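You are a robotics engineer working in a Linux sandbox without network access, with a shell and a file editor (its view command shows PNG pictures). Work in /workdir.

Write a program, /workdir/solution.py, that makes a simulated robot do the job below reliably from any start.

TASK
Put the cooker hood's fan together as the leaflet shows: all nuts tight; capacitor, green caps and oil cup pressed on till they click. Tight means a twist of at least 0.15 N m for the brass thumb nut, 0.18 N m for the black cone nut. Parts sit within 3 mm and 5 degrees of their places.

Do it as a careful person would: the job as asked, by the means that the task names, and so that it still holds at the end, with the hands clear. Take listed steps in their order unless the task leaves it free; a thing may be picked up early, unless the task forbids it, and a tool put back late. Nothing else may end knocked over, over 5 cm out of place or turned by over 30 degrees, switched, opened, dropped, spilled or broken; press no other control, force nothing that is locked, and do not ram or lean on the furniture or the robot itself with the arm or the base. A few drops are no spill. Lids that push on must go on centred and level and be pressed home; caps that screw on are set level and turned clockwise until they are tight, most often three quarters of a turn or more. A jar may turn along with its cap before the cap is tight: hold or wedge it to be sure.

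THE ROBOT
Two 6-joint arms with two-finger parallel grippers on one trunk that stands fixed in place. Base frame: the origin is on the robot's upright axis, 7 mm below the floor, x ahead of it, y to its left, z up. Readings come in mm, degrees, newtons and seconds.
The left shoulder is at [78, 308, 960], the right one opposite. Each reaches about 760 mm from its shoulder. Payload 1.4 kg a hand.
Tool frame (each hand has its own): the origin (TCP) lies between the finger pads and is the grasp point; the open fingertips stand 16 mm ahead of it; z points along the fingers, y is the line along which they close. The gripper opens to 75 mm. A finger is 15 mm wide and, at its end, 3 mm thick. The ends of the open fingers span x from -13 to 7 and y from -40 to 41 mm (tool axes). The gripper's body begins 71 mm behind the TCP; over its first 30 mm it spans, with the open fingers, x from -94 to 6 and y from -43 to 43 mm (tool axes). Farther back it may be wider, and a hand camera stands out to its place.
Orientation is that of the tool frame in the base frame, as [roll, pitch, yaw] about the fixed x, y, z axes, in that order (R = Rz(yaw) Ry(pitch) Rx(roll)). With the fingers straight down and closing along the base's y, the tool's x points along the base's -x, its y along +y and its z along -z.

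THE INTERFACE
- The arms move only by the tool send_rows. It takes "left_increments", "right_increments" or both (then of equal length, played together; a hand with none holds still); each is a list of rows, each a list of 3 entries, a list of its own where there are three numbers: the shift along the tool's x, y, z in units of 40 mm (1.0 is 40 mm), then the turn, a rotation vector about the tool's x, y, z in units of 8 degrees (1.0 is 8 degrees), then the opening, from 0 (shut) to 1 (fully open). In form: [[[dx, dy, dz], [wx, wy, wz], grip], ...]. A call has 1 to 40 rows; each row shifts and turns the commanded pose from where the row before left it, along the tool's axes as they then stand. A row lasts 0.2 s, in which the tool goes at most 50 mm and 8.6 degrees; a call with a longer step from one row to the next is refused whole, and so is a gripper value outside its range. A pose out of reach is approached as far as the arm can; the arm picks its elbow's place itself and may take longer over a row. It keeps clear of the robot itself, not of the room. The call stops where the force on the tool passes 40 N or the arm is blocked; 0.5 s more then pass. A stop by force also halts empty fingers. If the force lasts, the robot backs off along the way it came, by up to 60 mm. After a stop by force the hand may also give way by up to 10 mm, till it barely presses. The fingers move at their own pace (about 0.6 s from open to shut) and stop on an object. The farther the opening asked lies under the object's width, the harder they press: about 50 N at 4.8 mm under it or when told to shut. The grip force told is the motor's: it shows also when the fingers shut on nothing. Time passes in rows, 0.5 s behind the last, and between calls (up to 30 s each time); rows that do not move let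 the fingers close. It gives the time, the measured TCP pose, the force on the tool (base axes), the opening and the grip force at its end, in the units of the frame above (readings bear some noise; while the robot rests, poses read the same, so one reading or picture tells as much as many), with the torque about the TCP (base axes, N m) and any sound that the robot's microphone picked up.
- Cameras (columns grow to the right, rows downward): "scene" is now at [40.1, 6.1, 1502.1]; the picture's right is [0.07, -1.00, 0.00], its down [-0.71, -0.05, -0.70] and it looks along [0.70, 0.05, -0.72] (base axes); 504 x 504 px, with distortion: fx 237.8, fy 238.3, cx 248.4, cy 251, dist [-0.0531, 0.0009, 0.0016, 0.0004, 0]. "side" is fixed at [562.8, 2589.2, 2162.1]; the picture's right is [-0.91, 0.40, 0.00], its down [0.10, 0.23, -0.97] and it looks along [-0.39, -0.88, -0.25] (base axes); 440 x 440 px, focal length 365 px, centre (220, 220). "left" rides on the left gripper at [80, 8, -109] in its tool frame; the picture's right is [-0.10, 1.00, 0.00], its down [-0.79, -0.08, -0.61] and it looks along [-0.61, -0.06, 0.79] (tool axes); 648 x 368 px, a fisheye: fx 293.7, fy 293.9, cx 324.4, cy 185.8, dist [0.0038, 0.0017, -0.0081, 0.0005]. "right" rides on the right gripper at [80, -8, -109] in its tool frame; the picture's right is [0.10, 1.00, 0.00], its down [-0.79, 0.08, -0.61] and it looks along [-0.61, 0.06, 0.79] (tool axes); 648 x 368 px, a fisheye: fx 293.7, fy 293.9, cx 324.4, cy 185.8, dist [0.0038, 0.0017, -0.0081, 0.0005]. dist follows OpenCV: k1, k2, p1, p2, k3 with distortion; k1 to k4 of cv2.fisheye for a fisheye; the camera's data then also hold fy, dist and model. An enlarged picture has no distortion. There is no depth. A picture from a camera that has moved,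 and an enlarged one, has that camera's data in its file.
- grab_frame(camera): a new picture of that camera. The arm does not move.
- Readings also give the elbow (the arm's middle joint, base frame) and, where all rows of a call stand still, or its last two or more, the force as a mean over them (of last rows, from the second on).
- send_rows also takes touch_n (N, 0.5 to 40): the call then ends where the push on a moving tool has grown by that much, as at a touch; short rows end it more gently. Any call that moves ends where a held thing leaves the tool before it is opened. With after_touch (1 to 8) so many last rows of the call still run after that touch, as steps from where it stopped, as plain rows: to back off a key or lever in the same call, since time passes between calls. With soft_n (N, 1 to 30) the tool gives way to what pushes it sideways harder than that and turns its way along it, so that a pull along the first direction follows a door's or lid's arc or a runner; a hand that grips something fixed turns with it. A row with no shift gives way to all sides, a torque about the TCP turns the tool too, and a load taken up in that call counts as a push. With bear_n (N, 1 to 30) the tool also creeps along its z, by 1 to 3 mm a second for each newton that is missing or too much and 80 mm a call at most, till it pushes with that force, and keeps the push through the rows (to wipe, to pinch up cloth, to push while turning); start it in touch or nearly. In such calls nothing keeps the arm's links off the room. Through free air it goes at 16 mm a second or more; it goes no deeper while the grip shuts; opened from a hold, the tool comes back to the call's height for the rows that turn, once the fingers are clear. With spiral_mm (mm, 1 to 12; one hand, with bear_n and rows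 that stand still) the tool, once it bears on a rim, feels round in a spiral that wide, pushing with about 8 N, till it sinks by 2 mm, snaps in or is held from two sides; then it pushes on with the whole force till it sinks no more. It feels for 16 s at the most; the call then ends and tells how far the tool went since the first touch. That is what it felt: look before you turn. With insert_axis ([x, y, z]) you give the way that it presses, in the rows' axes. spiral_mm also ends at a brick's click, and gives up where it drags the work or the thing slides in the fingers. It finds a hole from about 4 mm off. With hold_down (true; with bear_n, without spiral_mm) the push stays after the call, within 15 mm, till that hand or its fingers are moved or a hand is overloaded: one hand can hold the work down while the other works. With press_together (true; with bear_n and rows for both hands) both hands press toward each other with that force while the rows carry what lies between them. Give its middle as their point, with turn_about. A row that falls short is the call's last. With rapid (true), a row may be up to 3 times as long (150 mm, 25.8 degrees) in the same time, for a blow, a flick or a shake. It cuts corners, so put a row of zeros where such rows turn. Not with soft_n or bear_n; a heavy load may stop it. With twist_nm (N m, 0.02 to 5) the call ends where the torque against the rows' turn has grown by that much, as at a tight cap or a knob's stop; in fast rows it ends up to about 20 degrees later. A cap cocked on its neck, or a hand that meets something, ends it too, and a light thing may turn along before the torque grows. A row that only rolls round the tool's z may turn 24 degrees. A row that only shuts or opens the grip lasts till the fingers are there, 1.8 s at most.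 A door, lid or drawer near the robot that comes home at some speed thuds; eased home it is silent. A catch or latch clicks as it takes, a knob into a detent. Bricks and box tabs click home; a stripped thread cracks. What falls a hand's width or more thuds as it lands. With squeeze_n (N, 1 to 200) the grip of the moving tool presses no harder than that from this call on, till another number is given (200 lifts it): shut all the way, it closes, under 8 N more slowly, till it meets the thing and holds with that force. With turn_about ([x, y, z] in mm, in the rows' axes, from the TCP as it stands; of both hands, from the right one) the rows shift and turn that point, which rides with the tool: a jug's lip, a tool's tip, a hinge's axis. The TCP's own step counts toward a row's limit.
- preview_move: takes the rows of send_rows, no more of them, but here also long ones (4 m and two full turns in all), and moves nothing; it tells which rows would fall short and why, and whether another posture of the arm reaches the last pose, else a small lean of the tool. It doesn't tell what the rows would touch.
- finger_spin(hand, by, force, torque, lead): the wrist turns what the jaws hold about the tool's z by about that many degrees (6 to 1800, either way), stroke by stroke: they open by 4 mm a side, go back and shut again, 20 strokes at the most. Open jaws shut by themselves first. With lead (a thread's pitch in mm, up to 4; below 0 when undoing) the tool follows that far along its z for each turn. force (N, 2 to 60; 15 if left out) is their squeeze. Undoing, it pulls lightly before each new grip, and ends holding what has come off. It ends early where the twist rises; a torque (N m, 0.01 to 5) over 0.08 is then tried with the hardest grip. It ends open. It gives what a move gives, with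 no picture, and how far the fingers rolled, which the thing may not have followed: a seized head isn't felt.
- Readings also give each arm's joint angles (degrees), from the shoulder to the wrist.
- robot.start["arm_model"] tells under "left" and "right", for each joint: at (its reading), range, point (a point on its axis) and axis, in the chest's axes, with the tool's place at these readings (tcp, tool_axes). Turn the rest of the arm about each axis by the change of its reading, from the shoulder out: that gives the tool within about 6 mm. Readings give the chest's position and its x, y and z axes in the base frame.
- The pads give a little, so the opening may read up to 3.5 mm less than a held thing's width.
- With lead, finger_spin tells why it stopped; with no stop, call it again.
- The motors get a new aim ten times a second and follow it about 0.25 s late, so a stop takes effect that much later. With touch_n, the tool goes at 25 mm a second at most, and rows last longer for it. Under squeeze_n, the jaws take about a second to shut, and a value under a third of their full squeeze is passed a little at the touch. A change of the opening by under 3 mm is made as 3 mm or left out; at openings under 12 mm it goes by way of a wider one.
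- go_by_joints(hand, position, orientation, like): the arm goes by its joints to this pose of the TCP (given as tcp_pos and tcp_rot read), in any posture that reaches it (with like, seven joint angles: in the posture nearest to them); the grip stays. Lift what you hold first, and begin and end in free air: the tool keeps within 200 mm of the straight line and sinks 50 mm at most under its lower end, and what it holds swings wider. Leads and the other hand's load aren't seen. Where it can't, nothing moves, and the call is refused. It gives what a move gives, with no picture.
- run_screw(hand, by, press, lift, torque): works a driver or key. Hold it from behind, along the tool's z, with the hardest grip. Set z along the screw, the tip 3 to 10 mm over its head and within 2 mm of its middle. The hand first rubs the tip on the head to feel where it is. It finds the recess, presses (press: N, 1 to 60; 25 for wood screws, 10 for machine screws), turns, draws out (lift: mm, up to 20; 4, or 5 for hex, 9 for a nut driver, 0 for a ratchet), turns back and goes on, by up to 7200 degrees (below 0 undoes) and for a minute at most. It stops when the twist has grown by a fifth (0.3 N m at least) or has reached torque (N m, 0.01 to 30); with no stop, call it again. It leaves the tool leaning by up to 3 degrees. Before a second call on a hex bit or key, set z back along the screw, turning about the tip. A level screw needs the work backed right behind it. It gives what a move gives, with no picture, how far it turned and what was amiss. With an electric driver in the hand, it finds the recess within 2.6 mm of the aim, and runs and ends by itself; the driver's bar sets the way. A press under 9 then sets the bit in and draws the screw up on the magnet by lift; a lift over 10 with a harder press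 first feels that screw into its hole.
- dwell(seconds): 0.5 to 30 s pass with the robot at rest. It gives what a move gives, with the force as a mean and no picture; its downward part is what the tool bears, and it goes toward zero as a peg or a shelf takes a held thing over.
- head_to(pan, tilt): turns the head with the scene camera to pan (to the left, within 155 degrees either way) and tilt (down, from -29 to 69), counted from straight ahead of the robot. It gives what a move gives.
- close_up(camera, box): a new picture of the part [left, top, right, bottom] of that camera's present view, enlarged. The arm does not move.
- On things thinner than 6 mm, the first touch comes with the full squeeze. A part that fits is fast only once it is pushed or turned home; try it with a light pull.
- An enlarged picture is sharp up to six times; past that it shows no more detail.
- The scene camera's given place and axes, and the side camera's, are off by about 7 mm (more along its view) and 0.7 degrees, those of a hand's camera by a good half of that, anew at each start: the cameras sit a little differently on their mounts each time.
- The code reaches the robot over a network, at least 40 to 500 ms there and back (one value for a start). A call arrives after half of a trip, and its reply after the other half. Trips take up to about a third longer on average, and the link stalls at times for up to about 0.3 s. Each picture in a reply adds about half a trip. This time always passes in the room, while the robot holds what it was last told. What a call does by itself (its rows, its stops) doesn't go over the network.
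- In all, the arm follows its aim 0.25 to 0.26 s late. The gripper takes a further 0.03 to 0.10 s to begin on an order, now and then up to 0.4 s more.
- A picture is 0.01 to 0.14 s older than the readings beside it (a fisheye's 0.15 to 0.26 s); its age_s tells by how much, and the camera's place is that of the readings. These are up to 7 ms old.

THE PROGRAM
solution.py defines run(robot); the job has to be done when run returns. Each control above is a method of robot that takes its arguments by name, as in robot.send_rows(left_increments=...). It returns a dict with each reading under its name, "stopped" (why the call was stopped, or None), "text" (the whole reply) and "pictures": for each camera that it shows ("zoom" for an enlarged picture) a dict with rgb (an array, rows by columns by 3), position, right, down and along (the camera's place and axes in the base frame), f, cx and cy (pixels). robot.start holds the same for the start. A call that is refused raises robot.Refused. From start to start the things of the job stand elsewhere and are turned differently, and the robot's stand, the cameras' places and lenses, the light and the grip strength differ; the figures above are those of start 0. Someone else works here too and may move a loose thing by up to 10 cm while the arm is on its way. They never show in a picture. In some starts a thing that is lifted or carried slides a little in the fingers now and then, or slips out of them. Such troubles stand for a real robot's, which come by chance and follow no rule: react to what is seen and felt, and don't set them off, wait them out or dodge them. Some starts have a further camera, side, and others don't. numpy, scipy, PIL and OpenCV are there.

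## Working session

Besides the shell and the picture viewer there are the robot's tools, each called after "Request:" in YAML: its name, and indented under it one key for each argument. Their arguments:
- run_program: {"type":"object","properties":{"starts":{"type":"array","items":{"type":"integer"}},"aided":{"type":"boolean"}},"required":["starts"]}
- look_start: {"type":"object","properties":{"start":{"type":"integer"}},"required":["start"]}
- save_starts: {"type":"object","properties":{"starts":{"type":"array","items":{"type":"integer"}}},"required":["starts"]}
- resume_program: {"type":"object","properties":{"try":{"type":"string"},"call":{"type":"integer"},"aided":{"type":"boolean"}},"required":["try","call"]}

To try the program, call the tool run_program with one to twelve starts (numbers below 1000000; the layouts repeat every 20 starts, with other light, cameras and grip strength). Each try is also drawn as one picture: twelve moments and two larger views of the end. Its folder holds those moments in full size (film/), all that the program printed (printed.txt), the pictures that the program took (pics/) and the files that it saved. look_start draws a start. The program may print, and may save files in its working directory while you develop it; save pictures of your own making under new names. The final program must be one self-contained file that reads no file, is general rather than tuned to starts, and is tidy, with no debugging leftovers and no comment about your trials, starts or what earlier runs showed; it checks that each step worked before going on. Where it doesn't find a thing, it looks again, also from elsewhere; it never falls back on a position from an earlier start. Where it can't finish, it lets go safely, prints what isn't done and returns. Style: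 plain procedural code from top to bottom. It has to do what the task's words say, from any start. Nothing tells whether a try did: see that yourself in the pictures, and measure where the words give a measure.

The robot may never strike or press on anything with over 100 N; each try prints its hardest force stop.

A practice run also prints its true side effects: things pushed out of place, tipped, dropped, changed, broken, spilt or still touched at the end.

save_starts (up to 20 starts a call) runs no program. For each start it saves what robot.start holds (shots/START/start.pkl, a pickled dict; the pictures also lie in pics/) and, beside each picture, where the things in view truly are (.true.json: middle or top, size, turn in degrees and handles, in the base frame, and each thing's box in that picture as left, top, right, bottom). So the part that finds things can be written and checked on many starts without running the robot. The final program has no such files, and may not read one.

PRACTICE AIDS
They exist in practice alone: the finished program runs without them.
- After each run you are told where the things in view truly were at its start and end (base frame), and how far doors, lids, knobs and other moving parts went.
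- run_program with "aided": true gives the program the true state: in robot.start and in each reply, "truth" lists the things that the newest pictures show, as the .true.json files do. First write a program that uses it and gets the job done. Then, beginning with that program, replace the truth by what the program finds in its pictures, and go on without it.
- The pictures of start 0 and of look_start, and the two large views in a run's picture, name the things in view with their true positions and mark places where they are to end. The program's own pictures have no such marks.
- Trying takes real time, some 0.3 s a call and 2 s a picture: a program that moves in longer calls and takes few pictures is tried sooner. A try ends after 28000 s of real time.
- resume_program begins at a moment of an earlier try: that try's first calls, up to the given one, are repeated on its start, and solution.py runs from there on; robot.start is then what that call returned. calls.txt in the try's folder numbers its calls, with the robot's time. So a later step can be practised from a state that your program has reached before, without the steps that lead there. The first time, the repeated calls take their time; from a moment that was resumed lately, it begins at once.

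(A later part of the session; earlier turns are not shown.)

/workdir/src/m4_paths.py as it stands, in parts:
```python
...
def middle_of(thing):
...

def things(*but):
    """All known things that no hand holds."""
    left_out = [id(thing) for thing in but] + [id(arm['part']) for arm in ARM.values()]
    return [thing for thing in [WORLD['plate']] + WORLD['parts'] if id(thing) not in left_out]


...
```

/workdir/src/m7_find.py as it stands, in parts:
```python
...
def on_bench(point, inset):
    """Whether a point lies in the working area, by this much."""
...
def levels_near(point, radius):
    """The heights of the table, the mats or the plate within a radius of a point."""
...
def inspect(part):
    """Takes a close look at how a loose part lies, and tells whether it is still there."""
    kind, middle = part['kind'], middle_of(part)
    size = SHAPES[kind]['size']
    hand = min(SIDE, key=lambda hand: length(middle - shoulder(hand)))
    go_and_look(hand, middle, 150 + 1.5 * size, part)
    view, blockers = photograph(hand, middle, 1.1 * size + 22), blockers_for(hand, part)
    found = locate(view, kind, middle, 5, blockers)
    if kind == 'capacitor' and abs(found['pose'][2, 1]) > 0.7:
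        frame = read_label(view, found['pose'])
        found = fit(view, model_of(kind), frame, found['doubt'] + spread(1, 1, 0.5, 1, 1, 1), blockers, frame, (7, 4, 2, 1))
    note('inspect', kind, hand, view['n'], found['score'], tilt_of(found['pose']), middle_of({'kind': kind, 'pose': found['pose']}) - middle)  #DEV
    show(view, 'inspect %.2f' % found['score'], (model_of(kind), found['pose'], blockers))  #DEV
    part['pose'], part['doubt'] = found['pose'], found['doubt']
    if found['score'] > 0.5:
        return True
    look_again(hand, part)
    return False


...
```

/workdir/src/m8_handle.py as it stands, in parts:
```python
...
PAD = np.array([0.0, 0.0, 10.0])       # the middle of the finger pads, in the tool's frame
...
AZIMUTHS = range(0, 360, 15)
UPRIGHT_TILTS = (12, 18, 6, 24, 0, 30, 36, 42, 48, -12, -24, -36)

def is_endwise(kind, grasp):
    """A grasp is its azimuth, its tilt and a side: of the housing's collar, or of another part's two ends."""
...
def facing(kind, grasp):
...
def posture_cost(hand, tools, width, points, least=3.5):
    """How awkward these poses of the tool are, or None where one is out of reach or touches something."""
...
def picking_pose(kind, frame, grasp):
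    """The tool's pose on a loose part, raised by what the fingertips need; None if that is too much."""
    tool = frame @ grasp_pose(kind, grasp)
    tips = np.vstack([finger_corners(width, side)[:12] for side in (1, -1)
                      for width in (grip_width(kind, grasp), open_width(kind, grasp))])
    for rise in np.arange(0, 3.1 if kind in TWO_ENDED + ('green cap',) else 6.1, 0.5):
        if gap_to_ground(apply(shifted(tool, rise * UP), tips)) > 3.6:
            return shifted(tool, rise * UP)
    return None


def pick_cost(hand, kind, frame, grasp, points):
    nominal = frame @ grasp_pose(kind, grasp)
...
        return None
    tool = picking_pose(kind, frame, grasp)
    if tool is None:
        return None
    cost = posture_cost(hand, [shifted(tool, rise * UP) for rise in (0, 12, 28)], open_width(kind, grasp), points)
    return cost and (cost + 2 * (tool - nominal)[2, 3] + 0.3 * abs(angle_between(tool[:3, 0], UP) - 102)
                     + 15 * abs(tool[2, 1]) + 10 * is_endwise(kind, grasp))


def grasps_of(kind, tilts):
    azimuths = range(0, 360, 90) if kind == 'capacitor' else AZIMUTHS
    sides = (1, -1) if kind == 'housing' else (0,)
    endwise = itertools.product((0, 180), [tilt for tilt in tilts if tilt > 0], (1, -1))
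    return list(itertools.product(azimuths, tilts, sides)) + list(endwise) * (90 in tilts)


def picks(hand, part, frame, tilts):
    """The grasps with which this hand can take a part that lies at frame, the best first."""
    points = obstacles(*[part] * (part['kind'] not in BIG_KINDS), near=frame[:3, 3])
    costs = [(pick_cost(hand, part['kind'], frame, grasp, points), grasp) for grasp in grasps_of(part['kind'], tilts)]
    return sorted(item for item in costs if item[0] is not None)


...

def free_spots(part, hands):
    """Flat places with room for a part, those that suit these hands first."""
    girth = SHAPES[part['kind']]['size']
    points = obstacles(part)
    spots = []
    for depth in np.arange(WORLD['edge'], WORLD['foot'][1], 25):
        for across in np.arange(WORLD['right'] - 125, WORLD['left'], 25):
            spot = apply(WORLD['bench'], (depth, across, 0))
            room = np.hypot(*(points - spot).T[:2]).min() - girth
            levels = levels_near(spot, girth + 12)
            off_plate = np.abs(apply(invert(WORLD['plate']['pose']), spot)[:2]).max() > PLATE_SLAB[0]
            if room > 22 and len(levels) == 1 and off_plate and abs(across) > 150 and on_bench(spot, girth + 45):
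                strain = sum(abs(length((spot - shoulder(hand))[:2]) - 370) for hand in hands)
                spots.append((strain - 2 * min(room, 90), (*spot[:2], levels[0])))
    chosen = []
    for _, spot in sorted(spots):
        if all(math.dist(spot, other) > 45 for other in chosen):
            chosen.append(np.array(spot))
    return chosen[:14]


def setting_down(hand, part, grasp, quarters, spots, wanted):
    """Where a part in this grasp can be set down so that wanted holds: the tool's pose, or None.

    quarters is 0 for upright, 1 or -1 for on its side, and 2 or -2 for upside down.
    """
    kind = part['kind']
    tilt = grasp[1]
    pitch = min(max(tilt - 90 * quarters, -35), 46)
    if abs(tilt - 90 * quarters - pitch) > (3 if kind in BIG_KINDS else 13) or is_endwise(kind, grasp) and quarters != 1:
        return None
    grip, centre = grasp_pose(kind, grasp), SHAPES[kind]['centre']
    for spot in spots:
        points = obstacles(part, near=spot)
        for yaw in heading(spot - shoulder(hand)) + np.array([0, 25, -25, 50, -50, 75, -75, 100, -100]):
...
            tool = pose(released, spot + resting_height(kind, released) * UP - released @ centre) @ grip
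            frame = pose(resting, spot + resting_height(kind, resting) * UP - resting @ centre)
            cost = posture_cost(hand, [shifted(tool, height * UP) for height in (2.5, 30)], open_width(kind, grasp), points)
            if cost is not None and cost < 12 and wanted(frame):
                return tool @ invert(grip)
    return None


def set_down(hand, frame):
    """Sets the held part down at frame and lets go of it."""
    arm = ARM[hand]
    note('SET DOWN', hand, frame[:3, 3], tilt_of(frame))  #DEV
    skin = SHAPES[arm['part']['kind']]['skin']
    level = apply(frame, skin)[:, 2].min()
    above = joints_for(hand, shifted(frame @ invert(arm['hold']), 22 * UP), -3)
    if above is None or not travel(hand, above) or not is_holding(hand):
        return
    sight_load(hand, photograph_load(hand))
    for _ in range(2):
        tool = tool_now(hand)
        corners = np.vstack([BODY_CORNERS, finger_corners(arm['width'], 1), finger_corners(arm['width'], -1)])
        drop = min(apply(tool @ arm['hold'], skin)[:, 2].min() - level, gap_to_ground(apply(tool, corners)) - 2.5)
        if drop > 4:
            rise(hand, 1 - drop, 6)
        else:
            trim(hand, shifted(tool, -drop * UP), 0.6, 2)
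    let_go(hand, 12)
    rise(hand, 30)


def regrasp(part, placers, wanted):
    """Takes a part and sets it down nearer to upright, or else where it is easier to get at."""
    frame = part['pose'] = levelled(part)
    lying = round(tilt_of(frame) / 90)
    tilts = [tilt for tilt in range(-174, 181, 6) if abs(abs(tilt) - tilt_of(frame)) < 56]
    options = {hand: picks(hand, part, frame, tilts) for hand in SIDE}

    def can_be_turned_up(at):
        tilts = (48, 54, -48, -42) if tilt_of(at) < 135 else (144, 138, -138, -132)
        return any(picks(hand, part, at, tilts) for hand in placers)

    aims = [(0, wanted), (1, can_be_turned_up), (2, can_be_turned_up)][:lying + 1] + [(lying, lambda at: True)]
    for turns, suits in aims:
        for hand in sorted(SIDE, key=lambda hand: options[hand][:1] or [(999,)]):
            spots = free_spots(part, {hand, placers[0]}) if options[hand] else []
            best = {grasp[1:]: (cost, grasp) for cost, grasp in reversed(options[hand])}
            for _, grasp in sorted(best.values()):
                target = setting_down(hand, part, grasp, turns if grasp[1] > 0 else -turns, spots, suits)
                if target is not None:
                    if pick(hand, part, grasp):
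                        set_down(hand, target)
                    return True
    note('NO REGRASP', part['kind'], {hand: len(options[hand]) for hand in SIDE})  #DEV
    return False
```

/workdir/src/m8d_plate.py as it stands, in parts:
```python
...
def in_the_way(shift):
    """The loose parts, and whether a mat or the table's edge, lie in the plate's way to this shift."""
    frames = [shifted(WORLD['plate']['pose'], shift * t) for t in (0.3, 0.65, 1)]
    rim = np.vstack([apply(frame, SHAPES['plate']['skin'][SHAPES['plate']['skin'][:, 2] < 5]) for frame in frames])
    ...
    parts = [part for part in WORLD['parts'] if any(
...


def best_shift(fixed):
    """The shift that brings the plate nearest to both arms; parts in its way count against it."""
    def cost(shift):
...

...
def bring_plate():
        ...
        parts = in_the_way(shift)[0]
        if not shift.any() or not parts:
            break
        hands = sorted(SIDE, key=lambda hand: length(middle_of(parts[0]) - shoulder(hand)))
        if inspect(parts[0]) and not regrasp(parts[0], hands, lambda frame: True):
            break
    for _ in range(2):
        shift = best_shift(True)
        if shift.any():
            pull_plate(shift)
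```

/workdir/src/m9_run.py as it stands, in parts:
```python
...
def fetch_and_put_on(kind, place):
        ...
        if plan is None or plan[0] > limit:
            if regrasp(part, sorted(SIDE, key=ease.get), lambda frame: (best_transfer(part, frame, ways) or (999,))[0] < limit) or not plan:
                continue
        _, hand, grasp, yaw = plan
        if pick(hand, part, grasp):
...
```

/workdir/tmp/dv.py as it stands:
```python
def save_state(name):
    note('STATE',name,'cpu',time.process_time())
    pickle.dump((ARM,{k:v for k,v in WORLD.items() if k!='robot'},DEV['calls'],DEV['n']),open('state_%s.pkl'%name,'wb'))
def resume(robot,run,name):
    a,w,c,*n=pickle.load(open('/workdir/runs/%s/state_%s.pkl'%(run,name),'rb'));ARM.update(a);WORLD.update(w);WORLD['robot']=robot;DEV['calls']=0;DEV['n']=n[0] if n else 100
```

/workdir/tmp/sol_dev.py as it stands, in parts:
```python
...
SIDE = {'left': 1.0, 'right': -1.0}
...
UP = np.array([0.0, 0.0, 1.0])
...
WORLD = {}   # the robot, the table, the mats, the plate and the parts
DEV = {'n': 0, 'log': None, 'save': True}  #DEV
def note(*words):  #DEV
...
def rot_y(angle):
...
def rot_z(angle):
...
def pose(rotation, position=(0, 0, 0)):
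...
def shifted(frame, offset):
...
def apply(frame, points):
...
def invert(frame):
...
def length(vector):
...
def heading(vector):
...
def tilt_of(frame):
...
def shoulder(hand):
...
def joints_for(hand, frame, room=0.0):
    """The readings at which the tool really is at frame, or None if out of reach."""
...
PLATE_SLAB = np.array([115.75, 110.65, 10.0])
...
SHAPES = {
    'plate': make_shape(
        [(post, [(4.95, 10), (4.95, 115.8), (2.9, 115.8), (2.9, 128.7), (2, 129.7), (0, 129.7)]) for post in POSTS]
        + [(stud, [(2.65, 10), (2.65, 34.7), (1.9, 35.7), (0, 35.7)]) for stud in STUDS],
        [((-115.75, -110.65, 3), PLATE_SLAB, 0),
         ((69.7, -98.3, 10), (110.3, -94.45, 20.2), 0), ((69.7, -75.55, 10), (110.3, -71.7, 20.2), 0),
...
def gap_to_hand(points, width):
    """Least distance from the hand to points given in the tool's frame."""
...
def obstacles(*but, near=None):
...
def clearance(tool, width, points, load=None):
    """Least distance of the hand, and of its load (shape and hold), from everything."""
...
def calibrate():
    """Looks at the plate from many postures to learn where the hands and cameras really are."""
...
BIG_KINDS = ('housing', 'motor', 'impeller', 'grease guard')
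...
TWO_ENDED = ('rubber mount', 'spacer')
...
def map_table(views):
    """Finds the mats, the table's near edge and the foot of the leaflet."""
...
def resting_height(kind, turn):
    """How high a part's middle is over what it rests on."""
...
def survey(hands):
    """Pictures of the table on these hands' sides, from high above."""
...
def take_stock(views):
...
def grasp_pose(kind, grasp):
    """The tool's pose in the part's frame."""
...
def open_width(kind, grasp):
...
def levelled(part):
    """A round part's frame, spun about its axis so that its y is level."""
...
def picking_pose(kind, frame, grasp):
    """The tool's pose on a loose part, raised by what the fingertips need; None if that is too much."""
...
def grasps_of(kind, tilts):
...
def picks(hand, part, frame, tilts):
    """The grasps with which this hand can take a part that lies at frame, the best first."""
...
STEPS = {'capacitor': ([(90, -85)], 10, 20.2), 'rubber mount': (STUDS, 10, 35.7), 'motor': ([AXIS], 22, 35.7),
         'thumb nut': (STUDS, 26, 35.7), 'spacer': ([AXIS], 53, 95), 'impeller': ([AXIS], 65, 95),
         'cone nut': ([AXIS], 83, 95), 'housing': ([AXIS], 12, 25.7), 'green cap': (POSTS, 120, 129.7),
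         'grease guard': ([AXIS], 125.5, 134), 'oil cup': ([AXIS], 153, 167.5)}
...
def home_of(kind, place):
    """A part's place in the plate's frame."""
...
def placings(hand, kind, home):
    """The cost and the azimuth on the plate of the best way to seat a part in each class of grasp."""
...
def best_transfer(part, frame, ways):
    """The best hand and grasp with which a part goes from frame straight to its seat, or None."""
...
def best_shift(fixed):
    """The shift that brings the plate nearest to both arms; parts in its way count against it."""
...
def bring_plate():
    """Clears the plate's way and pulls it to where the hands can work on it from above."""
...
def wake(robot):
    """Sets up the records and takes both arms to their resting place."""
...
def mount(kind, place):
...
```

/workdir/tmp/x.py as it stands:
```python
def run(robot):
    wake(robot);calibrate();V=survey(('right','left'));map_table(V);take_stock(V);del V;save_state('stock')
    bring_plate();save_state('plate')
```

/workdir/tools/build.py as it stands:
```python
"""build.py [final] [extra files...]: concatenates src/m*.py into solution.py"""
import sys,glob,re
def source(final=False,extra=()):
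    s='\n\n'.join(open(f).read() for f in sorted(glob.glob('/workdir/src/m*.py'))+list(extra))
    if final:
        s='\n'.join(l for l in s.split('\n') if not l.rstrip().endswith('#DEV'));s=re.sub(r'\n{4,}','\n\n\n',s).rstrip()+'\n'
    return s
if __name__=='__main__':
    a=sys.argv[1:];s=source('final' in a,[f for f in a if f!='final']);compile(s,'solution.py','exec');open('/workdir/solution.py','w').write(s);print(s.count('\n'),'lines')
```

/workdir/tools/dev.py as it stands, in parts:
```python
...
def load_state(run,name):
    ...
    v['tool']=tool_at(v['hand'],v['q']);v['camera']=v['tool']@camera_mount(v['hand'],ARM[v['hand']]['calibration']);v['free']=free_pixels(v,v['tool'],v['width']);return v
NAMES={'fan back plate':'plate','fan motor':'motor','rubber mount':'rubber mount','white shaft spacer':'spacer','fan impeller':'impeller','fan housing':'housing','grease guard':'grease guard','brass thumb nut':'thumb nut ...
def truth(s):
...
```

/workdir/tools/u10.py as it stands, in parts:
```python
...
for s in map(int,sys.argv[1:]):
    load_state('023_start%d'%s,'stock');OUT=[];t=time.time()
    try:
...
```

```bash
cd /workdir/tools; cat > u11.py <<'EOF'
from dev import *
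import dev
dev.note=lambda *a:None
kind=sys.argv[1].replace('_',' ')
for s in map(int,sys.argv[2:]):
    load_state('023_start%d'%s,'stock')
    WORLD['plate']['pose']=shifted(WORLD['plate']['pose'],best_shift(False))
    for k,(places,_,_) in STEPS.items():
        if k==kind:break
        for pl in places:
            p=[p for p in WORLD['parts'] if p['kind']==k and 'seat' not in p][0];p['seat']=home_of(k,pl)
    p=[p for p in WORLD['parts'] if p['kind']==kind][0]
    f=p['pose'];print(s,f[:3,3],'table',round(WORLD['table']),'axis',f[:3,2],[round(length((f[:3,3]-shoulder(h))[:2])) for h in SIDE],'plate',[round(length((WORLD['plate']['pose'][:3,3]-shoulder(h))[:2])) for h in SIDE])
    tilts = [tilt for tilt in range(-174, 181, 6) if abs(abs(tilt) - tilt_of(f)) < 56]
    for h in SIDE: print('  ',h,'pick',sorted({g[1] for c,g in picks(h,p,f,tilts)}),'place',{k[1]:round(v[0]) for k,v in sorted(placings(h,kind,home_of(kind,STEPS[kind][0][0])).items(),key=lambda kv:(kv[0][1],-kv[1][0]))})
EOF
python3 u11.py housing 2 5 1; python3 u11.py grease_guard 1 3 6 0;python3 u11.py capacitor 8
```

```text
2 [521.02 593.56 746.22] table 737 axis [-0. -0.  1.] [547, 1005] plate [431, 583]
   left pick [-24, -18, -12, -6, 0, 18, 24, 30, 36, 42, 48, 54] place {-36: 28, -24: 22, -12: 22, 12: 8, 18: 3, 24: 6, 30: 9, 36: 12, 42: 15, 48: 18}
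   right pick [] place {42: 20, 48: 18}
5 [451.24 502.19 750.4 ] table 740 axis [ 0. -0.  1.] [440, 893] plate [388, 458]
   left pick [-24, -18, -12, -6, 0, 6, 12, 18, 24, 30, 36, 42, 48, 54] place {-36: 28, -24: 25, -12: 27, 12: 8, 18: 3, 24: 6, 30: 9, 36: 12, 42: 15, 48: 18}
   right pick [] place {-36: 28, -24: 25, 18: 10, 24: 6, 30: 9, 36: 12, 42: 15, 48: 18}
1 [517.38 394.78 760.19] table 751 axis [ 0. -0.  1.] [467, 832] plate [462, 501]
   left pick [-24, -18, -12, -6, 0, 6, 12, 18, 24, 30, 36, 42, 48, 54] place {-36: 31, -24: 30, 18: 14, 24: 6, 30: 9, 36: 12, 42: 15, 48: 18}
   right pick [] place {-36: 28, -24: 35, 30: 9, 36: 12, 42: 15, 48: 18}
1 [ 697.03 -359.41  758.27] table 751 axis [0.18 0.01 0.98] [917, 640] plate [462, 501]
   left pick [] place {-36: 28, -24: 22, -12: 21, 12: 3, 18: 3, 24: 6, 30: 9, 36: 12, 42: 15, 48: 18}
   right pick [] place {-36: 28, -24: 24, 24: 6, 30: 9, 36: 12, 42: 15, 48: 18}
3 [ 677.22 -457.04  758.23] table 752 axis [ 0.14 -0.    0.99] [977, 637] plate [471, 457]
   left pick [] place {-36: 27, -24: 26, -12: 25, 12: 12, 18: 3, 24: 6, 30: 9, 36: 12, 42: 15, 48: 18}
   right pick [] place {-36: 28, -24: 22, -12: 17, 0: 21, 12: 0, 18: 3, 24: 6, 30: 9, 36: 12, 42: 15, 48: 18}
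6 [ 720.79 -318.46  741.55] table 736 axis [ 0.05 -0.13  0.99] [905, 661] plate [405, 512]
   left pick [] place {-36: 27, -24: 22, -12: 16, 0: 12, 6: 3, 12: 0, 18: 3, 24: 6, 30: 9, 36: 12, 42: 15, 48: 18}
   right pick [] place {-36: 28, -24: 22, -12: 29, 24: 6, 30: 9, 36: 12, 42: 15, 48: 18}
0 [ 697.2  -355.46  755.77] table 747 axis [ 0. -0.  1.] [914, 640] plate [478, 537]
   left pick [] place {-36: 28, -24: 28, -12: 27, 18: 3, 24: 6, 30: 9, 36: 12, 42: 15, 48: 18}
   right pick [42] place {-36: 39, 30: 9, 36: 12, 42: 15, 48: 18}
8 [ 625.46 -335.51  739.12] table 731 axis [-0.08 -1.   -0.  ] [851, 567] plate [408, 591]
   left pick [] place {-36: 61, -24: 48, -12: 35, 0: 23, 6: 18, 12: 8, 18: 15, 24: 22, 30: 29, 36: 38, 42: 42, 48: 47}
   right pick [] place {}
```

```bash
cd /workdir/tools; cat > u12.py <<'EOF'
from dev import *
import dev,collections
kind=sys.argv[1].replace('_',' ')
for s in map(int,sys.argv[2:]):
    load_state('023_start%d'%s,'stock')
    p=[p for p in WORLD['parts'] if p['kind']==kind][0];f=levelled(p)
    if kind=='grease guard':WORLD['parts']=[q for q in WORLD['parts'] if q['kind'] in (kind,'oil cup')]
    pts=obstacles(*[p]*(kind not in BIG_KINDS),near=f[:3,3]);out=[]
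    for g in grasps_of(kind,[tilt for tilt in range(-174, 181, 6) if abs(abs(tilt) - tilt_of(f)) < 66]):
        t=f@grasp_pose(kind,g);q=joints_for('right',t,1)
        if q is None or abs(t[2,1])>.45:continue
        out.append((round(clearance(t,open_width(kind,g),pts),1),g,joints_for('right',shifted(t,28*UP),1) is not None,round(gap_to_hand(apply(invert(t),pts),open_width(kind,g)),1)))
    print(s,sorted(out)[::-1][:6]);print([(q['kind'],(q['pose']-f)[:2,3].round()) for q in WORLD['parts'] if 0<length((q['pose']-f)[:2,3])<200])
EOF
python3 u12.py grease_guard 1 3 6;python3 u12.py capacitor 8
```

```text
1 [(np.float64(3.1), (180, 66, 0), True, np.float64(3.1)), (np.float64(3.1), (150, 54, 0), False, np.float64(3.1)), (np.float64(3.0), (195, 66, 0), True, np.float64(3.0)), (np.float64(2.8), (210, 66, 0), True, np.float64(2.8)), (np.float64(2.8), (165, 66, 0), True, np.float64(2.8)), (np.float64(2.8), (150, 60, 0), True, np.float64(2.8))]
[('oil cup', array([-195.,   39.]))]
3 [(np.float64(3.2), (180, 66, 0), True, np.float64(3.2)), (np.float64(3.0), (135, 60, 0), True, np.float64(3.0)), (np.float64(2.9), (195, 66, 0), True, np.float64(2.9)), (np.float64(2.9), (165, 66, 0), True, np.float64(2.9)), (np.float64(2.8), (150, 54, 0), True, np.float64(2.8)), (np.float64(2.7), (180, 60, 0), True, np.float64(2.7))]
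[]
6 [(np.float64(3.4), (255, 54, 0), True, np.float64(3.4)), (np.float64(3.1), (255, 60, 0), True, np.float64(3.1)), (np.float64(3.0), (240, 48, 0), True, np.float64(3.0)), (np.float64(2.8), (270, 54, 0), True, np.float64(2.8)), (np.float64(2.8), (240, 60, 0), True, np.float64(2.8)), (np.float64(2.8), (240, 54, 0), True, np.float64(2.8))]
[('oil cup', array([-60., 138.]))]
8 [(np.float64(0.9), (0, 30, -1), True, np.float64(0.9)), (np.float64(-7.8), (0, 36, -1), True, np.float64(-7.8)), (np.float64(-8.6), (0, 54, -1), True, np.float64(-8.5)), (np.float64(-9.7), (0, 48, -1), True, np.float64(-9.7)), (np.float64(-9.8), (0, 42, -1), True, np.float64(-9.8)), (np.float64(-25.2), (0, 60, -1), True, np.float64(-7.5))]
[('grease guard', array([-128.,    9.]))]
```

```bash
cd /workdir; python3 - <<'EOF'
p='src/m8_handle.py';s=open(p).read()
s=s.replace("endwise = itertools.product((0, 180), [tilt for tilt in tilts if tilt > 0], (1, -1))","endwise = itertools.product((0, 90, 180, 270), [tilt for tilt in tilts if tilt > 0], (1, -1))")
s=s.replace("""    if abs(nominal[2, 1]) > 0.45 or joints_for(hand, nominal) is None:
        return None
""","""    if abs(nominal[2, 1]) > 0.45 or joints_for(hand, nominal) is None:
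        return None
    if is_endwise(kind, grasp) and frame[2, :3] @ facing(kind, grasp)[:, 0] > -0.8:
        return None
""")
s=s.replace("""    cost = posture_cost(hand, [shifted(tool, rise * UP) for rise in (0, 12, 28)], open_width(kind, grasp), points)
""","""    tools = [shifted(tool, rise * UP) for rise in (0, 12, 28)]
    cost = posture_cost(hand, tools, open_width(kind, grasp), points, 2.3 if kind in BIG_KINDS else 3.5)
""")
s=s.replace("def picks(hand, part, frame, tilts):","def picks(hand, part, frame, tilts, *but):").replace("points = obstacles(*[part] * (part['kind'] not in BIG_KINDS), near=frame[:3, 3])","points = obstacles(*but, *[part] * (part['kind'] not in BIG_KINDS), near=frame[:3, 3])")
a=s.index("def free_spots");b=s.index("    chosen = []")
s=s[:a]+'''def free_spots(part, hands):
    """Flat places with room for a part, those that suit these hands first."""
    shape = SHAPES[part['kind']]
    girth = shape['girth' if part['kind'] in BIG_KINDS else 'size']
    foot = min(girth, 81)
    points = obstacles(part)
    needed = np.where(points[:, 2] > WORLD['table'] + 55, girth, foot)
    spots = []
    for depth in np.arange(WORLD['edge'], WORLD['foot'][1], 25):
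        for across in np.arange(WORLD['right'] - 125, WORLD['left'], 25):
            spot = apply(WORLD['bench'], (depth, across, 0))
            room = (np.hypot(*(points - spot).T[:2]) - needed).min()
            levels = levels_near(spot, foot + 12)
            off_plate = np.abs(apply(invert(WORLD['plate']['pose']), spot)[:2]).max() > PLATE_SLAB[0]
            if room > 22 and len(levels) == 1 and off_plate and abs(across) > 130 + girth and on_bench(spot, foot + 45):
                strain = sum(abs(length((spot - shoulder(hand))[:2]) - 370) for hand in hands)
                spots.append((strain - 2 * min(room, 90), (*spot[:2], levels[0])))
'''+s[b:]
a=s.index("    note('NO REGRASP'")
s=s[:a]+'''    note('NO REGRASP', part['kind'], {hand: len(options[hand]) for hand in SIDE})  #DEV
    return False


def move_away(part):
    return not inspect(part) or regrasp(part, sorted(SIDE, key=lambda hand: reach_to(hand, part)), lambda at: True)


def make_room_for(part):
    """Moves the loose neighbour that keeps most grasps off a part."""
    frame = levelled(part)

    def grasps_without(other):
        return sum(len(picks(hand, part, frame, tilts_near(frame), other)) for hand in SIDE)

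    others = [other for other in things(part, WORLD['plate'])
              if 'seat' not in other and length(middle_of(other) - middle_of(part)) < 230]
    return bool(others) and move_away(max(others, key=grasps_without))
'''
s=s.replace("""    tilts = [tilt for tilt in range(-174, 181, 6) if abs(abs(tilt) - tilt_of(frame)) < 56]
    options = {hand: picks(hand, part, frame, tilts) for hand in SIDE}
""","""    options = {hand: picks(hand, part, frame, tilts_near(frame)) for hand in SIDE}
""")
s=s.replace("def regrasp(","""def tilts_near(frame):
    return [tilt for tilt in range(-174, 181, 6) if abs(abs(tilt) - tilt_of(frame)) < 56]


def regrasp(""")
open(p,'w').write(s)
p='src/m4_paths.py';s=open(p).read()
s=s.replace("def things(*but):",'''def reach_to(hand, thing):
    return length((middle_of(thing) - shoulder(hand))[:2])


def things(*but):''')
open(p,'w').write(s)
p='src/m7_find.py';s=open(p).read()
s=s.replace("hand = min(SIDE, key=lambda hand: length(middle - shoulder(hand)))","hand = min(SIDE, key=lambda hand: reach_to(hand, part))")
open(p,'w').write(s)
p='src/m8d_plate.py';s=open(p).read()
s=s.replace("""        if not shift.any() or not parts:
            break
        hands = sorted(SIDE, key=lambda hand: length(middle_of(parts[0]) - shoulder(hand)))
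        if inspect(parts[0]) and not regrasp(parts[0], hands, lambda frame: True):
            break
""","""        if not (shift.any() and parts and move_away(parts[0])):
            break
""")
open(p,'w').write(s)
p='src/m9_run.py';s=open(p).read()
s=s.replace("""            if regrasp(part, sorted(SIDE, key=ease.get), lambda frame: (best_transfer(part, frame, ways) or (999,))[0] < limit) or not plan:
                continue
""","""            if regrasp(part, sorted(SIDE, key=ease.get), lambda at: (best_transfer(part, at, ways) or (999,))[0] < limit):
                continue
        if plan is None:
            make_room_for(part)
            continue
""")
open(p,'w').write(s)
EOF
cd tools; cat > u12.py <<'EOF'
from dev import *
for s in map(int,sys.argv[1:]):
    load_state('023_start%d'%s,'stock')
    B=invert(WORLD['bench']);rim=apply(B@WORLD['plate']['pose'],SHAPES['plate']['skin'])
    print(s,'yaw',heading(WORLD['bench'][:3,0]),heading(WORLD['plate']['pose'][:3,0]),rim.min(0),rim.max(0),WORLD['edge'],[((B@m)[:2,3],c) for m,c in WORLD['mats']])
    for d in (40,80,120):print([([p['kind'] for p in a],b) for a,b in [in_the_way(WORLD['bench'][:3,:3]@(-d,x,0)) for x in (-16,0,16)]])
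EOF
python3 u12.py 4 8
```

```text
4 yaw 12.578935623168945 -78.85563830157665 [-113.51 -118.48    3.  ] [113.51 118.48 129.7 ] -223.44594440306423 [(array([ -7.76, 317.14]), array([158.5, 160.5,  10. ])), (array([  -8.76, -311.  ]), array([158.5, 160.5,  10. ]))]
[(['green cap'], False), (['green cap'], False), (['green cap'], False)]
[(['green cap'], False), (['green cap'], False), (['rubber mount', 'green cap'], False)]
[(['green cap'], np.True_), (['green cap'], np.True_), (['rubber mount', 'green cap'], np.True_)]
8 yaw -3.2397003173828125 178.1687862800779 [-118.43 -113.46    3.  ] [118.43 113.46 129.7 ] -222.50667009321978 [(array([  1.05, 309.37]), array([161. , 160.5,  10. ])), (array([   0.05, -329.2 ]), array([161., 160.,  10.]))]
[([], False), (['rubber mount'], False), (['rubber mount'], False)]
[([], False), (['rubber mount'], False), (['rubber mount'], False)]
[(['rubber mount'], np.True_), (['rubber mount'], np.True_), (['rubber mount'], np.True_)]
```

```bash
cd /workdir; python3 - <<'EOF'
p='src/m8d_plate.py';s=open(p).read()
s=s.replace("""        shift = best_shift(True)
        if shift.any():""","""        shift = best_shift(True)
        if length(shift) > 25:""")
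open(p,'w').write(s)
EOF
cd tools;(python3 u10.py 0 1 2 3 4 & python3 u10.py 5 6 7 8 9; wait)
```

```text
0 [467.  49.] 21s l-90 v90 PULL [-88. -26.] CAPAC r138 v92 r102 v90 r-48 v12 r12 ; MOUNT l18 ; l42 ; l12 ; MOTOR r24 ; NUT l18 ; l12 ; l18 ; SPACE r24 ; IMPEL r30 ; NUT r24 ; HOUSI l24 ; CAP l30 ; l-48 v12 l12 ; l30 ; GUARD r42 ; CUP r30 ;
5 [357.  49.] 31s PULL [-76. -29.] CAPAC r96 v90 r54 v8 l48 ; MOUNT l12 ; l12 ; l12 ; MOTOR r12 ; NUT l12 ; l12 ; l12 ; SPACE r12 ; IMPEL r18 ; NUT r-12 ; HOUSI l12 v0 l18 ; CAP l12 ; l12 ; l114 v90 l54 v8 l12 ; GUARD r48 ; CUP r12 ;
6 [401.  81.] 22s PULL [-116.  -31.] CAPAC r54 v8 r12 ; MOUNT l12 ; l12 ; l12 ; MOTOR r12 ; NUT l12 ; l12 ; l12 ; SPACE r18 ; IMPEL r36 ; NUT r18 ; HOUSI l24 ; CAP l18 ; l12 ; l18 ; GUARD r48 v1 r24 ; CUP r36 ;
1 [436.  32.] 34s PULL [-109.  -23.] CAPAC r132 v90 r54 v8 r12 ; MOUNT l12 ; l12 ; l24 ; MOTOR r12 ; NUT l18 ; l12 ; l12 ; SPACE r18 ; IMPEL r24 ; NUT r-138 v103 r-48 v12 r18 ; HOUSI l24 ; CAP l12 v0 l36 ; l12 ; l24 ; GUARD r12 v0 a grease guard could not be put on
7 [480. -47.] 24s PULL [-88.  24.] CAPAC r102 v90 r-48 v12 r12 ; MOUNT l114 v90 r18 ; r-48 v12 r12 ; l30 ; MOTOR r12 ; NUT l36 ; l12 ; l24 ; SPACE r12 ; IMPEL r24 ; NUT r12 ; HOUSI l36 ; CAP l42 v0 r24 ; l24 ; l42 ; GUARD r30 ; CUP r18 ;
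2 [455. 128.] 21s PULL [-89. -27.] CAPAC r108e v90 r-48 v12 r12 ; MOUNT l12 ; l12 ; l30 ; MOTOR l18 ; NUT l12 ; l12 ; l36 ; SPACE r36 ; IMPEL r36 ; NUT l36 ; HOUSI l24 v0 l36 ; CAP l18 ; l12 ; l30 ; GUARD r42 ; CUP r36 ;
8 [441. 152.] 9s PULL [-91. -19.] CAPAC r24 v0 r12 v0 r12 v0 r12 v0 r12 v0 r12 v0 r12 v0 r12 v0 r12 v0 r12 v0 r12 v0 r12 v0 a capacitor could not be put on
9 [446.  90.] 19s PULL [-88. -26.] CAPAC r102 v90 r-48 v12 r12 ; MOUNT l12 ; l12 ; l24 ; MOTOR r24 ; NUT l12 ; l12 ; l12 ; SPACE r24 ; IMPEL r36 ; NUT r24 ; HOUSI l18 ; CAP l24 ; l12 ; l12 ; GUARD r36 ; CUP r30 ;
3 [414. -11.] 34s PULL [-100.    0.] CAPAC r102 v90 r-48 v12 r12 ; MOUNT r138 v92 r54 v8 l24 ; r12 ; l12 ; MOTOR r12 ; NUT l18 ; l12 ; l12 ; SPACE r30 ; IMPEL r18 ; NUT r12 ; HOUSI l24 ; CAP r30 ; l12 ; l24 ; GUARD a grease guard could not be put on
4 [500. 217.] 23s CAPAC r96 v90 r54 v8 r30 ; MOUNT l12 ; l12 ; l12 ; MOTOR l12 ; NUT l12 ; l12 ; l12 ; SPACE r12 v0 l12 ; IMPEL l42 ; NUT l30 ; HOUSI l24 ; CAP l24 ; l12 ; a green cap could not be put on
```

```bash
cd /workdir/tools; cat > u12.py <<'EOF'
from dev import *
load_state('023_start3','stock')
kind='grease guard'
p=[p for p in WORLD['parts'] if p['kind']==kind][0];f=levelled(p)
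WORLD['parts']=[q for q in WORLD['parts'] if q['kind'] in (kind,'oil cup')]
pts=obstacles(near=f[:3,3])
for g in [(135,60,0),(180,60,0),(150,54,0)]:
    t=picking_pose(kind,f,g);print(g,[(joints_for('right',shifted(t,r*UP),-9)[2].round(1),round(clearance(shifted(t,r*UP),48,pts),1)) for r in (0,12,28)])
load_state('023_start8','stock')
p=[p for p in WORLD['parts'] if p['kind']=='capacitor'][0];f=levelled(p)
print([(q['kind'],(q['pose']-f)[:2,3].round(),len(picks('right',p,f,tilts_near(f),q))) for q in WORLD['parts'] if 0<length((q['pose']-f)[:2,3])<260])
pts=obstacles(p,near=f[:3,3])
for g in grasps_of('capacitor',tilts_near(f)):
    t=f@grasp_pose('capacitor',g);q=joints_for('right',t,-12)
    if q is not None and abs(t[2,1])<.45 and f[2,:3]@facing('capacitor',g)[:,0]<-.8:print(g,q,round(clearance(t,46,pts),1))
load_state('023_start4','stock')
p=in_the_way(best_shift(False))[0];print(best_shift(False),[(q['kind'],q['pose'][:3,3],tilt_of(q['pose'])) for q in p])
p=p[0];f=levelled(p);print((invert(WORLD['plate']['pose'])@f)[:3],[len(picks(h,p,f,tilts_near(f))) for h in SIDE])
EOF
python3 u12.py
```

```text
(135, 60, 0) [(np.float64(54.9), np.float64(3.0)), (np.float64(54.4), np.float64(4.8)), (np.float64(53.4), np.float64(12.9))]
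(180, 60, 0) [(np.float64(68.6), np.float64(2.7)), (np.float64(68.2), np.float64(6.2)), (np.float64(67.4), np.float64(12.8))]
(150, 54, 0) [(np.float64(55.2), np.float64(2.8)), (np.float64(54.5), np.float64(5.2)), (np.float64(53.2), np.float64(12.0))]
[('grease guard', array([-128.,    9.]), 0), ('cone nut', array([-184.,  146.]), 0), ('spacer', array([-124.,  161.]), 0)]
(270, 108, -1) [-4.62 76.6  34.45 51.19 89.95 -2.85] 1.3
(270, 114, -1) [-4.64 66.66 55.85 33.73 89.91 -2.8 ] 1.3
(270, 120, -1) [-4.65 60.89 69.53 19.8  89.87 -2.74] 0.9
(270, 126, -1) [-4.67 57.03 80.23  6.93 89.84 -2.68] -7.8
(270, 132, -1) [-4.68 54.61 89.03 -5.47 89.81 -2.61] -9.8
(270, 138, -1) [ -4.69  53.48  96.34 -17.66  89.79  -2.54] -9.7
(270, 144, -1) [ -4.7   53.57 102.3  -29.73  89.78  -2.46] -8.6
[-84.36 -35.22   0.  ] [('green cap', array([476.46, 339.4 , 767.29]), 179.52605411026582)]
[[   0.19    0.98    0.01 -124.46]
 [   0.98   -0.19    0.      0.35]
 [   0.      0.01   -1.     17.83]] [0, 0]
```

```bash
cd /workdir; python3 - <<'EOF'
p='src/m8_handle.py';s=open(p).read()
s=s.replace("UPRIGHT_TILTS = (12, 18, 6, 24, 0, 30, 36, 42, 48, -12, -24, -36)","UPRIGHT_TILTS = (12, 18, 6, 24, 0, 30, 36, 42, 48, 54, -12, -24, -36)")
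s=s.replace("""    for rise in np.arange(0, 3.1 if kind in TWO_ENDED + ('green cap',) else 6.1, 0.5):
""","""    by_curved_sides = kind != 'capacitor' and abs(frame[2, 2]) < 0.7 and not is_endwise(kind, grasp)
    for rise in np.arange(0, 5.6 if by_curved_sides or kind in TWO_ENDED else 10.6, 0.5):
""")
a=s.index("    tilt = grasp[1]\n    pitch");b=s.index("def set_down")
s=s[:a]+'''    tilt = grasp[1]
    exact = tilt - 90 * quarters
    pitches = [pitch for pitch in dict.fromkeys((exact, min(max(exact, -35), 46)))
               if abs(pitch - exact) < (3 if kind in BIG_KINDS else 14) and -46 < pitch < 70]
    if is_endwise(kind, grasp) and quarters != 1:
        return None
    grip, centre = grasp_pose(kind, grasp), SHAPES[kind]['centre']
    for spot, pitch in itertools.product(spots, pitches):
        points = obstacles(part, near=spot)
        for yaw in heading(spot - shoulder(hand)) + np.array([0, 25, -25, 50, -50, 75, -75, 100, -100]):
            released, resting = [rot_z(yaw) @ rot_y(angle) @ facing(kind, grasp).T for angle in (tilt - pitch, 90 * quarters)]
            tool = pose(released, spot + resting_height(kind, released) * UP - released @ centre) @ grip
            frame = pose(resting, spot + resting_height(kind, resting) * UP - resting @ centre)
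            cost = posture_cost(hand, [shifted(tool, height * UP) for height in (2.5, 30)], open_width(kind, grasp), points)
            if cost is not None and cost < 12 and wanted(frame):
                return tool @ invert(grip)
    return None


'''+s[b:]
s=s.replace("""def move_away(part):
    return not inspect(part) or regrasp(part, sorted(SIDE, key=lambda hand: reach_to(hand, part)), lambda at: True)
""","""def move_away(part):
    hands = sorted(SIDE, key=lambda hand: reach_to(hand, part))
    return not inspect(part) or regrasp(part, hands, lambda at: length((at - part['pose'])[:2, 3]) > 90)
""")
open(p,'w').write(s)
p='src/m8d_plate.py';s=open(p).read()
a=s.index("    frames = [shifted");b=s.index("def best_shift")
s=s[:a]+'''    frames = {share: shifted(WORLD['plate']['pose'], shift * share) for share in (0.3, 0.65, 1)}
    skin = SHAPES['plate']['skin']
    rim = np.vstack([apply(frame, skin[skin[:, 2] < 5]) for frame in frames.values()])
    barred = apply(invert(WORLD['bench']), rim)[:, 0].min() < WORLD['edge'] + 12 or any(
        (np.abs(apply(invert(mat), rim)) < corner + 12)[:, :2].all(axis=1).any() for mat, corner in WORLD['mats'])

    def is_swept(part, share):
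        points = apply(invert(frames[share]) @ part['pose'], SHAPES[part['kind']]['skin'])
        return (np.abs(points) < PLATE_SLAB + 12 * share)[:, :2].all(axis=1).any()

    return [part for part in WORLD['parts'] if any(is_swept(part, share) for share in frames)], barred


'''+s[b:]
open(p,'w').write(s)
EOF
cd tools;(python3 u10.py 1 3 4 & python3 u10.py 8 0 ; wait)
```

```text
8 [441. 152.] 9s PULL [-91. -19.] CAPAC r24 v0 r48 v0 r54 v0 r48 v0 r54 v0 r48 v0 r54 v0 r48 v0 r54 v0 r48 v0 r54 v0 r48 v0 a capacitor could not be put on
1 [436.  40.] 25s PULL [-109.  -15.] CAPAC r132 v90 r60 v0 r12 ; MOUNT l12 ; l12 ; l24 ; MOTOR r12 ; NUT l12 ; l12 ; l12 ; SPACE r18 ; IMPEL r24 ; NUT r-138 v103 r-48 v12 r18 ; HOUSI l24 ; CAP l30 ; l12 ; l24 ; GUARD r54 ; CUP r24 ;
0 [467.  49.] 23s PULL [-88. -26.] CAPAC r138 v90 r102 v90 r-48 v12 r12 ; MOUNT l18 ; l30 ; l12 ; MOTOR r24 ; NUT l18 ; l12 ; l18 ; SPACE r24 ; IMPEL r30 ; NUT r24 ; HOUSI l24 ; CAP l30 ; l114 v90 l54 v0 l12 ; l30 ; GUARD r42 ; CUP r30 ;
3 [414. -11.] 28s PULL [-100.    0.] CAPAC r102 v90 r-48 v12 r12 ; MOUNT l120 v90 l54 v0 l18 ; l6 ; l12 ; MOTOR r12 ; NUT l18 ; l12 ; l12 ; SPACE r30 ; IMPEL r18 ; NUT r12 ; HOUSI l24 ; CAP r30 ; l12 ; l24 ; GUARD r54 ; CUP r12 ;
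4 [416. 182.] 25s PULL [-84. -35.] CAPAC r96 v90 r60 v0 r12 ; MOUNT l12 ; l12 ; l12 ; MOTOR l12 ; NUT l12 ; l12 ; l12 ; SPACE r36 ; IMPEL l42 ; NUT l30 ; HOUSI l18 ; CAP l12 ; l12 ; l-138 v103 l-48 v12 l12 ; GUARD r54 v0 l18 ; CUP r42 ;
```

```bash
cd /workdir/tools; cat > u12.py <<'EOF'
from dev import *
load_state('023_start8','stock')
p=[p for p in WORLD['parts'] if p['kind']=='capacitor'][0];f=levelled(p)
WORLD['parts']=[p]
pts=obstacles(p,near=f[:3,3]);m,c=WORLD['mats'][1];sk=apply(invert(m)@f,SHAPES['capacitor']['skin']);print(sk.min(0),sk.max(0),c)
for g in [(270,114,-1),(270,126,-1)]:
    t=f@grasp_pose('capacitor',g);print([round(clearance(shifted(t,r*UP),46,pts),1) for r in range(12)],picking_pose('capacitor',f,g) is None)
EOF
python3 u12.py
```

```text
[ 105.1  -205.83   -1.32] [ 138.25 -170.89   17.16] [161. 160.  10.]
[np.float64(1.3), np.float64(1.3), np.float64(1.3), np.float64(1.9), np.float64(2.2), np.float64(2.2), np.float64(2.2), np.float64(2.2), np.float64(2.3), np.float64(2.9), np.float64(2.9), np.float64(2.9)] True
[np.float64(0.8), np.float64(1.3), np.float64(1.3), np.float64(1.3), np.float64(1.4), np.float64(2.2), np.float64(2.2), np.float64(2.2), np.float64(2.2), np.float64(2.4), np.float64(3.0), np.float64(3.0)] True
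```

```bash
cd /workdir; python3 - <<'EOF'
p='src/m8_handle.py';s=open(p).read()
s=s.replace("""    for rise in np.arange(0, 5.6 if by_curved_sides or kind in TWO_ENDED else 10.6, 0.5):
""","""    highest = min(apply(tool, PAD)[2] + (-1 if by_curved_sides else 4.5), apply(frame, SHAPES[kind]['skin'])[:, 2].max() - 4)
    for rise in np.arange(0, max(highest - apply(tool, tips)[:, 2].min(), 0.1), 0.5):
""")
open(p,'w').write(s)
EOF
cd tools;(python3 u10.py 8 & python3 u10.py 7 ; wait); cd ..; python3 tools/build.py tmp/dv.py tmp/x.py
```

```text
8 [441. 152.] 23s PULL [-91. -19.] CAPAC r114e v90 r-48 v12 l42 ; MOUNT l12 ; l12 ; l30 ; MOTOR l18 ; NUT l12 ; l12 ; l24 ; SPACE r36 ; IMPEL r36 ; NUT r36 ; HOUSI l36 v0 l30 ; CAP l12 ; l18 ; l42 ; GUARD r42 ; CUP r42 ;
7 [480. -47.] 26s PULL [-88.  24.] CAPAC r102 v90 r-48 v12 r12 ; MOUNT l114 v90 r18 ; r-48 v12 r12 ; l30 ; MOTOR r12 ; NUT l36 ; l12 ; l24 ; SPACE r12 ; IMPEL r24 ; NUT r12 ; HOUSI l36 ; CAP r30 ; l24 ; l42 ; GUARD r30 ; CUP r18 ;
2102 lines
```

```bash
cd /workdir
cat >> tmp/dv.py <<'EOF'
def stages(first,last):
    todo=[(k,pl) for k,(places,_,_) in STEPS.items() for pl in places]
    for i in range(first,last+1):
        note('==== STEP',i,todo[i][0]);mount(*todo[i]);save_state(str(i))
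def guarded(f):
    try:f()
    except Exception:note(traceback.format_exc());print('FAILED')
EOF
cat > tmp/x.py <<'EOF'
def run(robot):
    def f():
        wake(robot);calibrate();V=survey(('right','left'));map_table(V);take_stock(V);del V;save_state('stock')
        bring_plate();save_state('plate')
        stages(0,4)
    guarded(f)
EOF
python3 tools/build.py tmp/dv.py tmp/x.py
```

```text
2112 lines
```

Request:
run_program:
  starts: [9,6]

```text
start 9: the program ran to its end; ended at 1210 s after 1019 calls; force stops 0; side effects: none; picture: runs/025_start9/film.png
truly, at the start (base frame, mm): fan back plate middle [541.0, 111.0, 799.0], turned -90.0 degrees; fan motor middle [466.0, -127.0, 780.0], turned 175.0 degrees; rubber mount middle [481.0, 274.0, 750.0], turned 2.0 degrees; rubber mount middle [627.0, 320.0, 750.0], turned 33.0 degrees; rubber mount middle [369.0, 365.0, 750.0], turned -85.0 degrees; white shaft spacer middle [395.0, -361.0, 740.0], turned 28.0 degrees; fan impeller middle [639.0, -119.0, 765.0], turned -86.0 degrees; fan housing middle [517.0, 486.0, 805.0], turned -97.0 degrees; grease guard middle [661.0, -324.0, 765.0], turned -145.0 degrees; brass thumb nut middle [364.0, 419.0, 753.0], turned -85.0 degrees; brass thumb nut middle [359.0, 471.0, 753.0], turned -85.0 degrees; brass thumb nut middle [348.0, 589.0, 743.0], turned -74.0 degrees; black cone nut middle [385.0, -254.0, 749.0], turned -118.0 degrees; green push cap middle [539.0, 317.0, 753.0], turned -95.0 degrees; green push cap middle [320.0, 385.0, 743.0], turned -125.0 degrees; green push cap middle [338.0, 239.0, 743.0], turned 159.0 degrees
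truly, at the end (base frame, mm): fan back plate middle [448.0, 86.0, 799.0], turned -78.0 degrees; fan motor middle [443.0, 71.0, 794.0], turned 162.0 degrees; rubber mount middle [406.0, 132.0, 752.0], turned -14.0 degrees; rubber mount middle [429.0, 28.0, 752.0], turned 28.0 degrees; rubber mount middle [510.0, 99.0, 752.0], turned -118.0 degrees; white shaft spacer middle [395.0, -361.0, 740.0], turned 28.0 degrees; fan impeller middle [639.0, -119.0, 765.0], turned -86.0 degrees; fan housing middle [517.0, 486.0, 805.0], turned -97.0 degrees; grease guard middle [661.0, -324.0, 765.0], turned -145.0 degrees; brass thumb nut middle [364.0, 419.0, 753.0], turned -85.0 degrees; brass thumb nut middle [359.0, 471.0, 753.0], turned -85.0 degrees; brass thumb nut middle [348.0, 589.0, 743.0], turned -74.0 degrees; black cone nut middle [385.0, -254.0, 749.0], turned -118.0 degrees; green push cap middle [539.0, 317.0, 753.0], turned -95.0 degrees; green push cap middle [320.0, 385.0, 743.0], turned -125.0 degrees; green push cap middle [338.0, 239.0, 743.0], turned 159.0 degrees

start 6: the program ran to its end; ended at 1630 s after 1660 calls; force stops 0; side effects: none; picture: runs/025_start6/film.png
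truly, at the start (base frame, mm): fan back plate middle [511.0, 121.0, 799.0], turned -76.0 degrees; fan motor middle [456.0, -117.0, 781.0], turned -166.0 degrees; rubber mount middle [513.0, 301.0, 750.0], turned -32.0 degrees; rubber mount middle [325.0, 294.0, 750.0], turned 155.0 degrees; rubber mount middle [281.0, 481.0, 750.0], turned 30.0 degrees; white shaft spacer middle [585.0, -364.0, 740.0], turned 141.0 degrees; fan impeller middle [613.0, -70.0, 765.0], turned -74.0 degrees; fan housing middle [474.0, 523.0, 805.0], turned 101.0 degrees; grease guard middle [722.0, -310.0, 762.0], turned -110.0 degrees; brass thumb nut middle [256.0, 577.0, 743.0], turned 87.0 degrees; brass thumb nut middle [282.0, 425.0, 753.0], turned -48.0 degrees; brass thumb nut middle [355.0, 365.0, 753.0], turned 156.0 degrees; black cone nut middle [518.0, -283.0, 759.0], turned 15.0 degrees; green push cap middle [262.0, 234.0, 743.0], turned 159.0 degrees; green push cap middle [566.0, 349.0, 753.0], turned -141.0 degrees; green push cap middle [488.0, 359.0, 753.0], turned 142.0 degrees
truly, at the end (base frame, mm): fan back plate middle [419.0, 106.0, 803.0], turned -61.0 degrees; fan motor middle [456.0, -117.0, 781.0], turned -166.0 degrees; rubber mount middle [512.0, 301.0, 750.0], turned -32.0 degrees; rubber mount middle [325.0, 295.0, 750.0], turned 155.0 degrees; rubber mount middle [281.0, 482.0, 750.0], turned 29.0 degrees; white shaft spacer middle [585.0, -364.0, 740.0], turned 141.0 degrees; fan impeller middle [613.0, -70.0, 765.0], turned -74.0 degrees; fan housing middle [474.0, 522.0, 805.0], turned 101.0 degrees; grease guard middle [722.0, -310.0, 762.0], turned -110.0 degrees; brass thumb nut middle [256.0, 577.0, 743.0], turned 87.0 degrees; brass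 thumb nut middle [281.0, 425.0, 753.0], turned -48.0 degrees; brass thumb nut middle [354.0, 365.0, 753.0], turned 156.0 degrees; black cone nut middle [518.0, -283.0, 759.0], turned 15.0 degrees; green push cap middle [262.0, 234.0, 743.0], turned 159.0 degrees; green push cap middle [566.0, 349.0, 753.0], turned -141.0 degrees; green push cap middle [488.0, 359.0, 753.0], turned 142.0 degrees
FAILED
```

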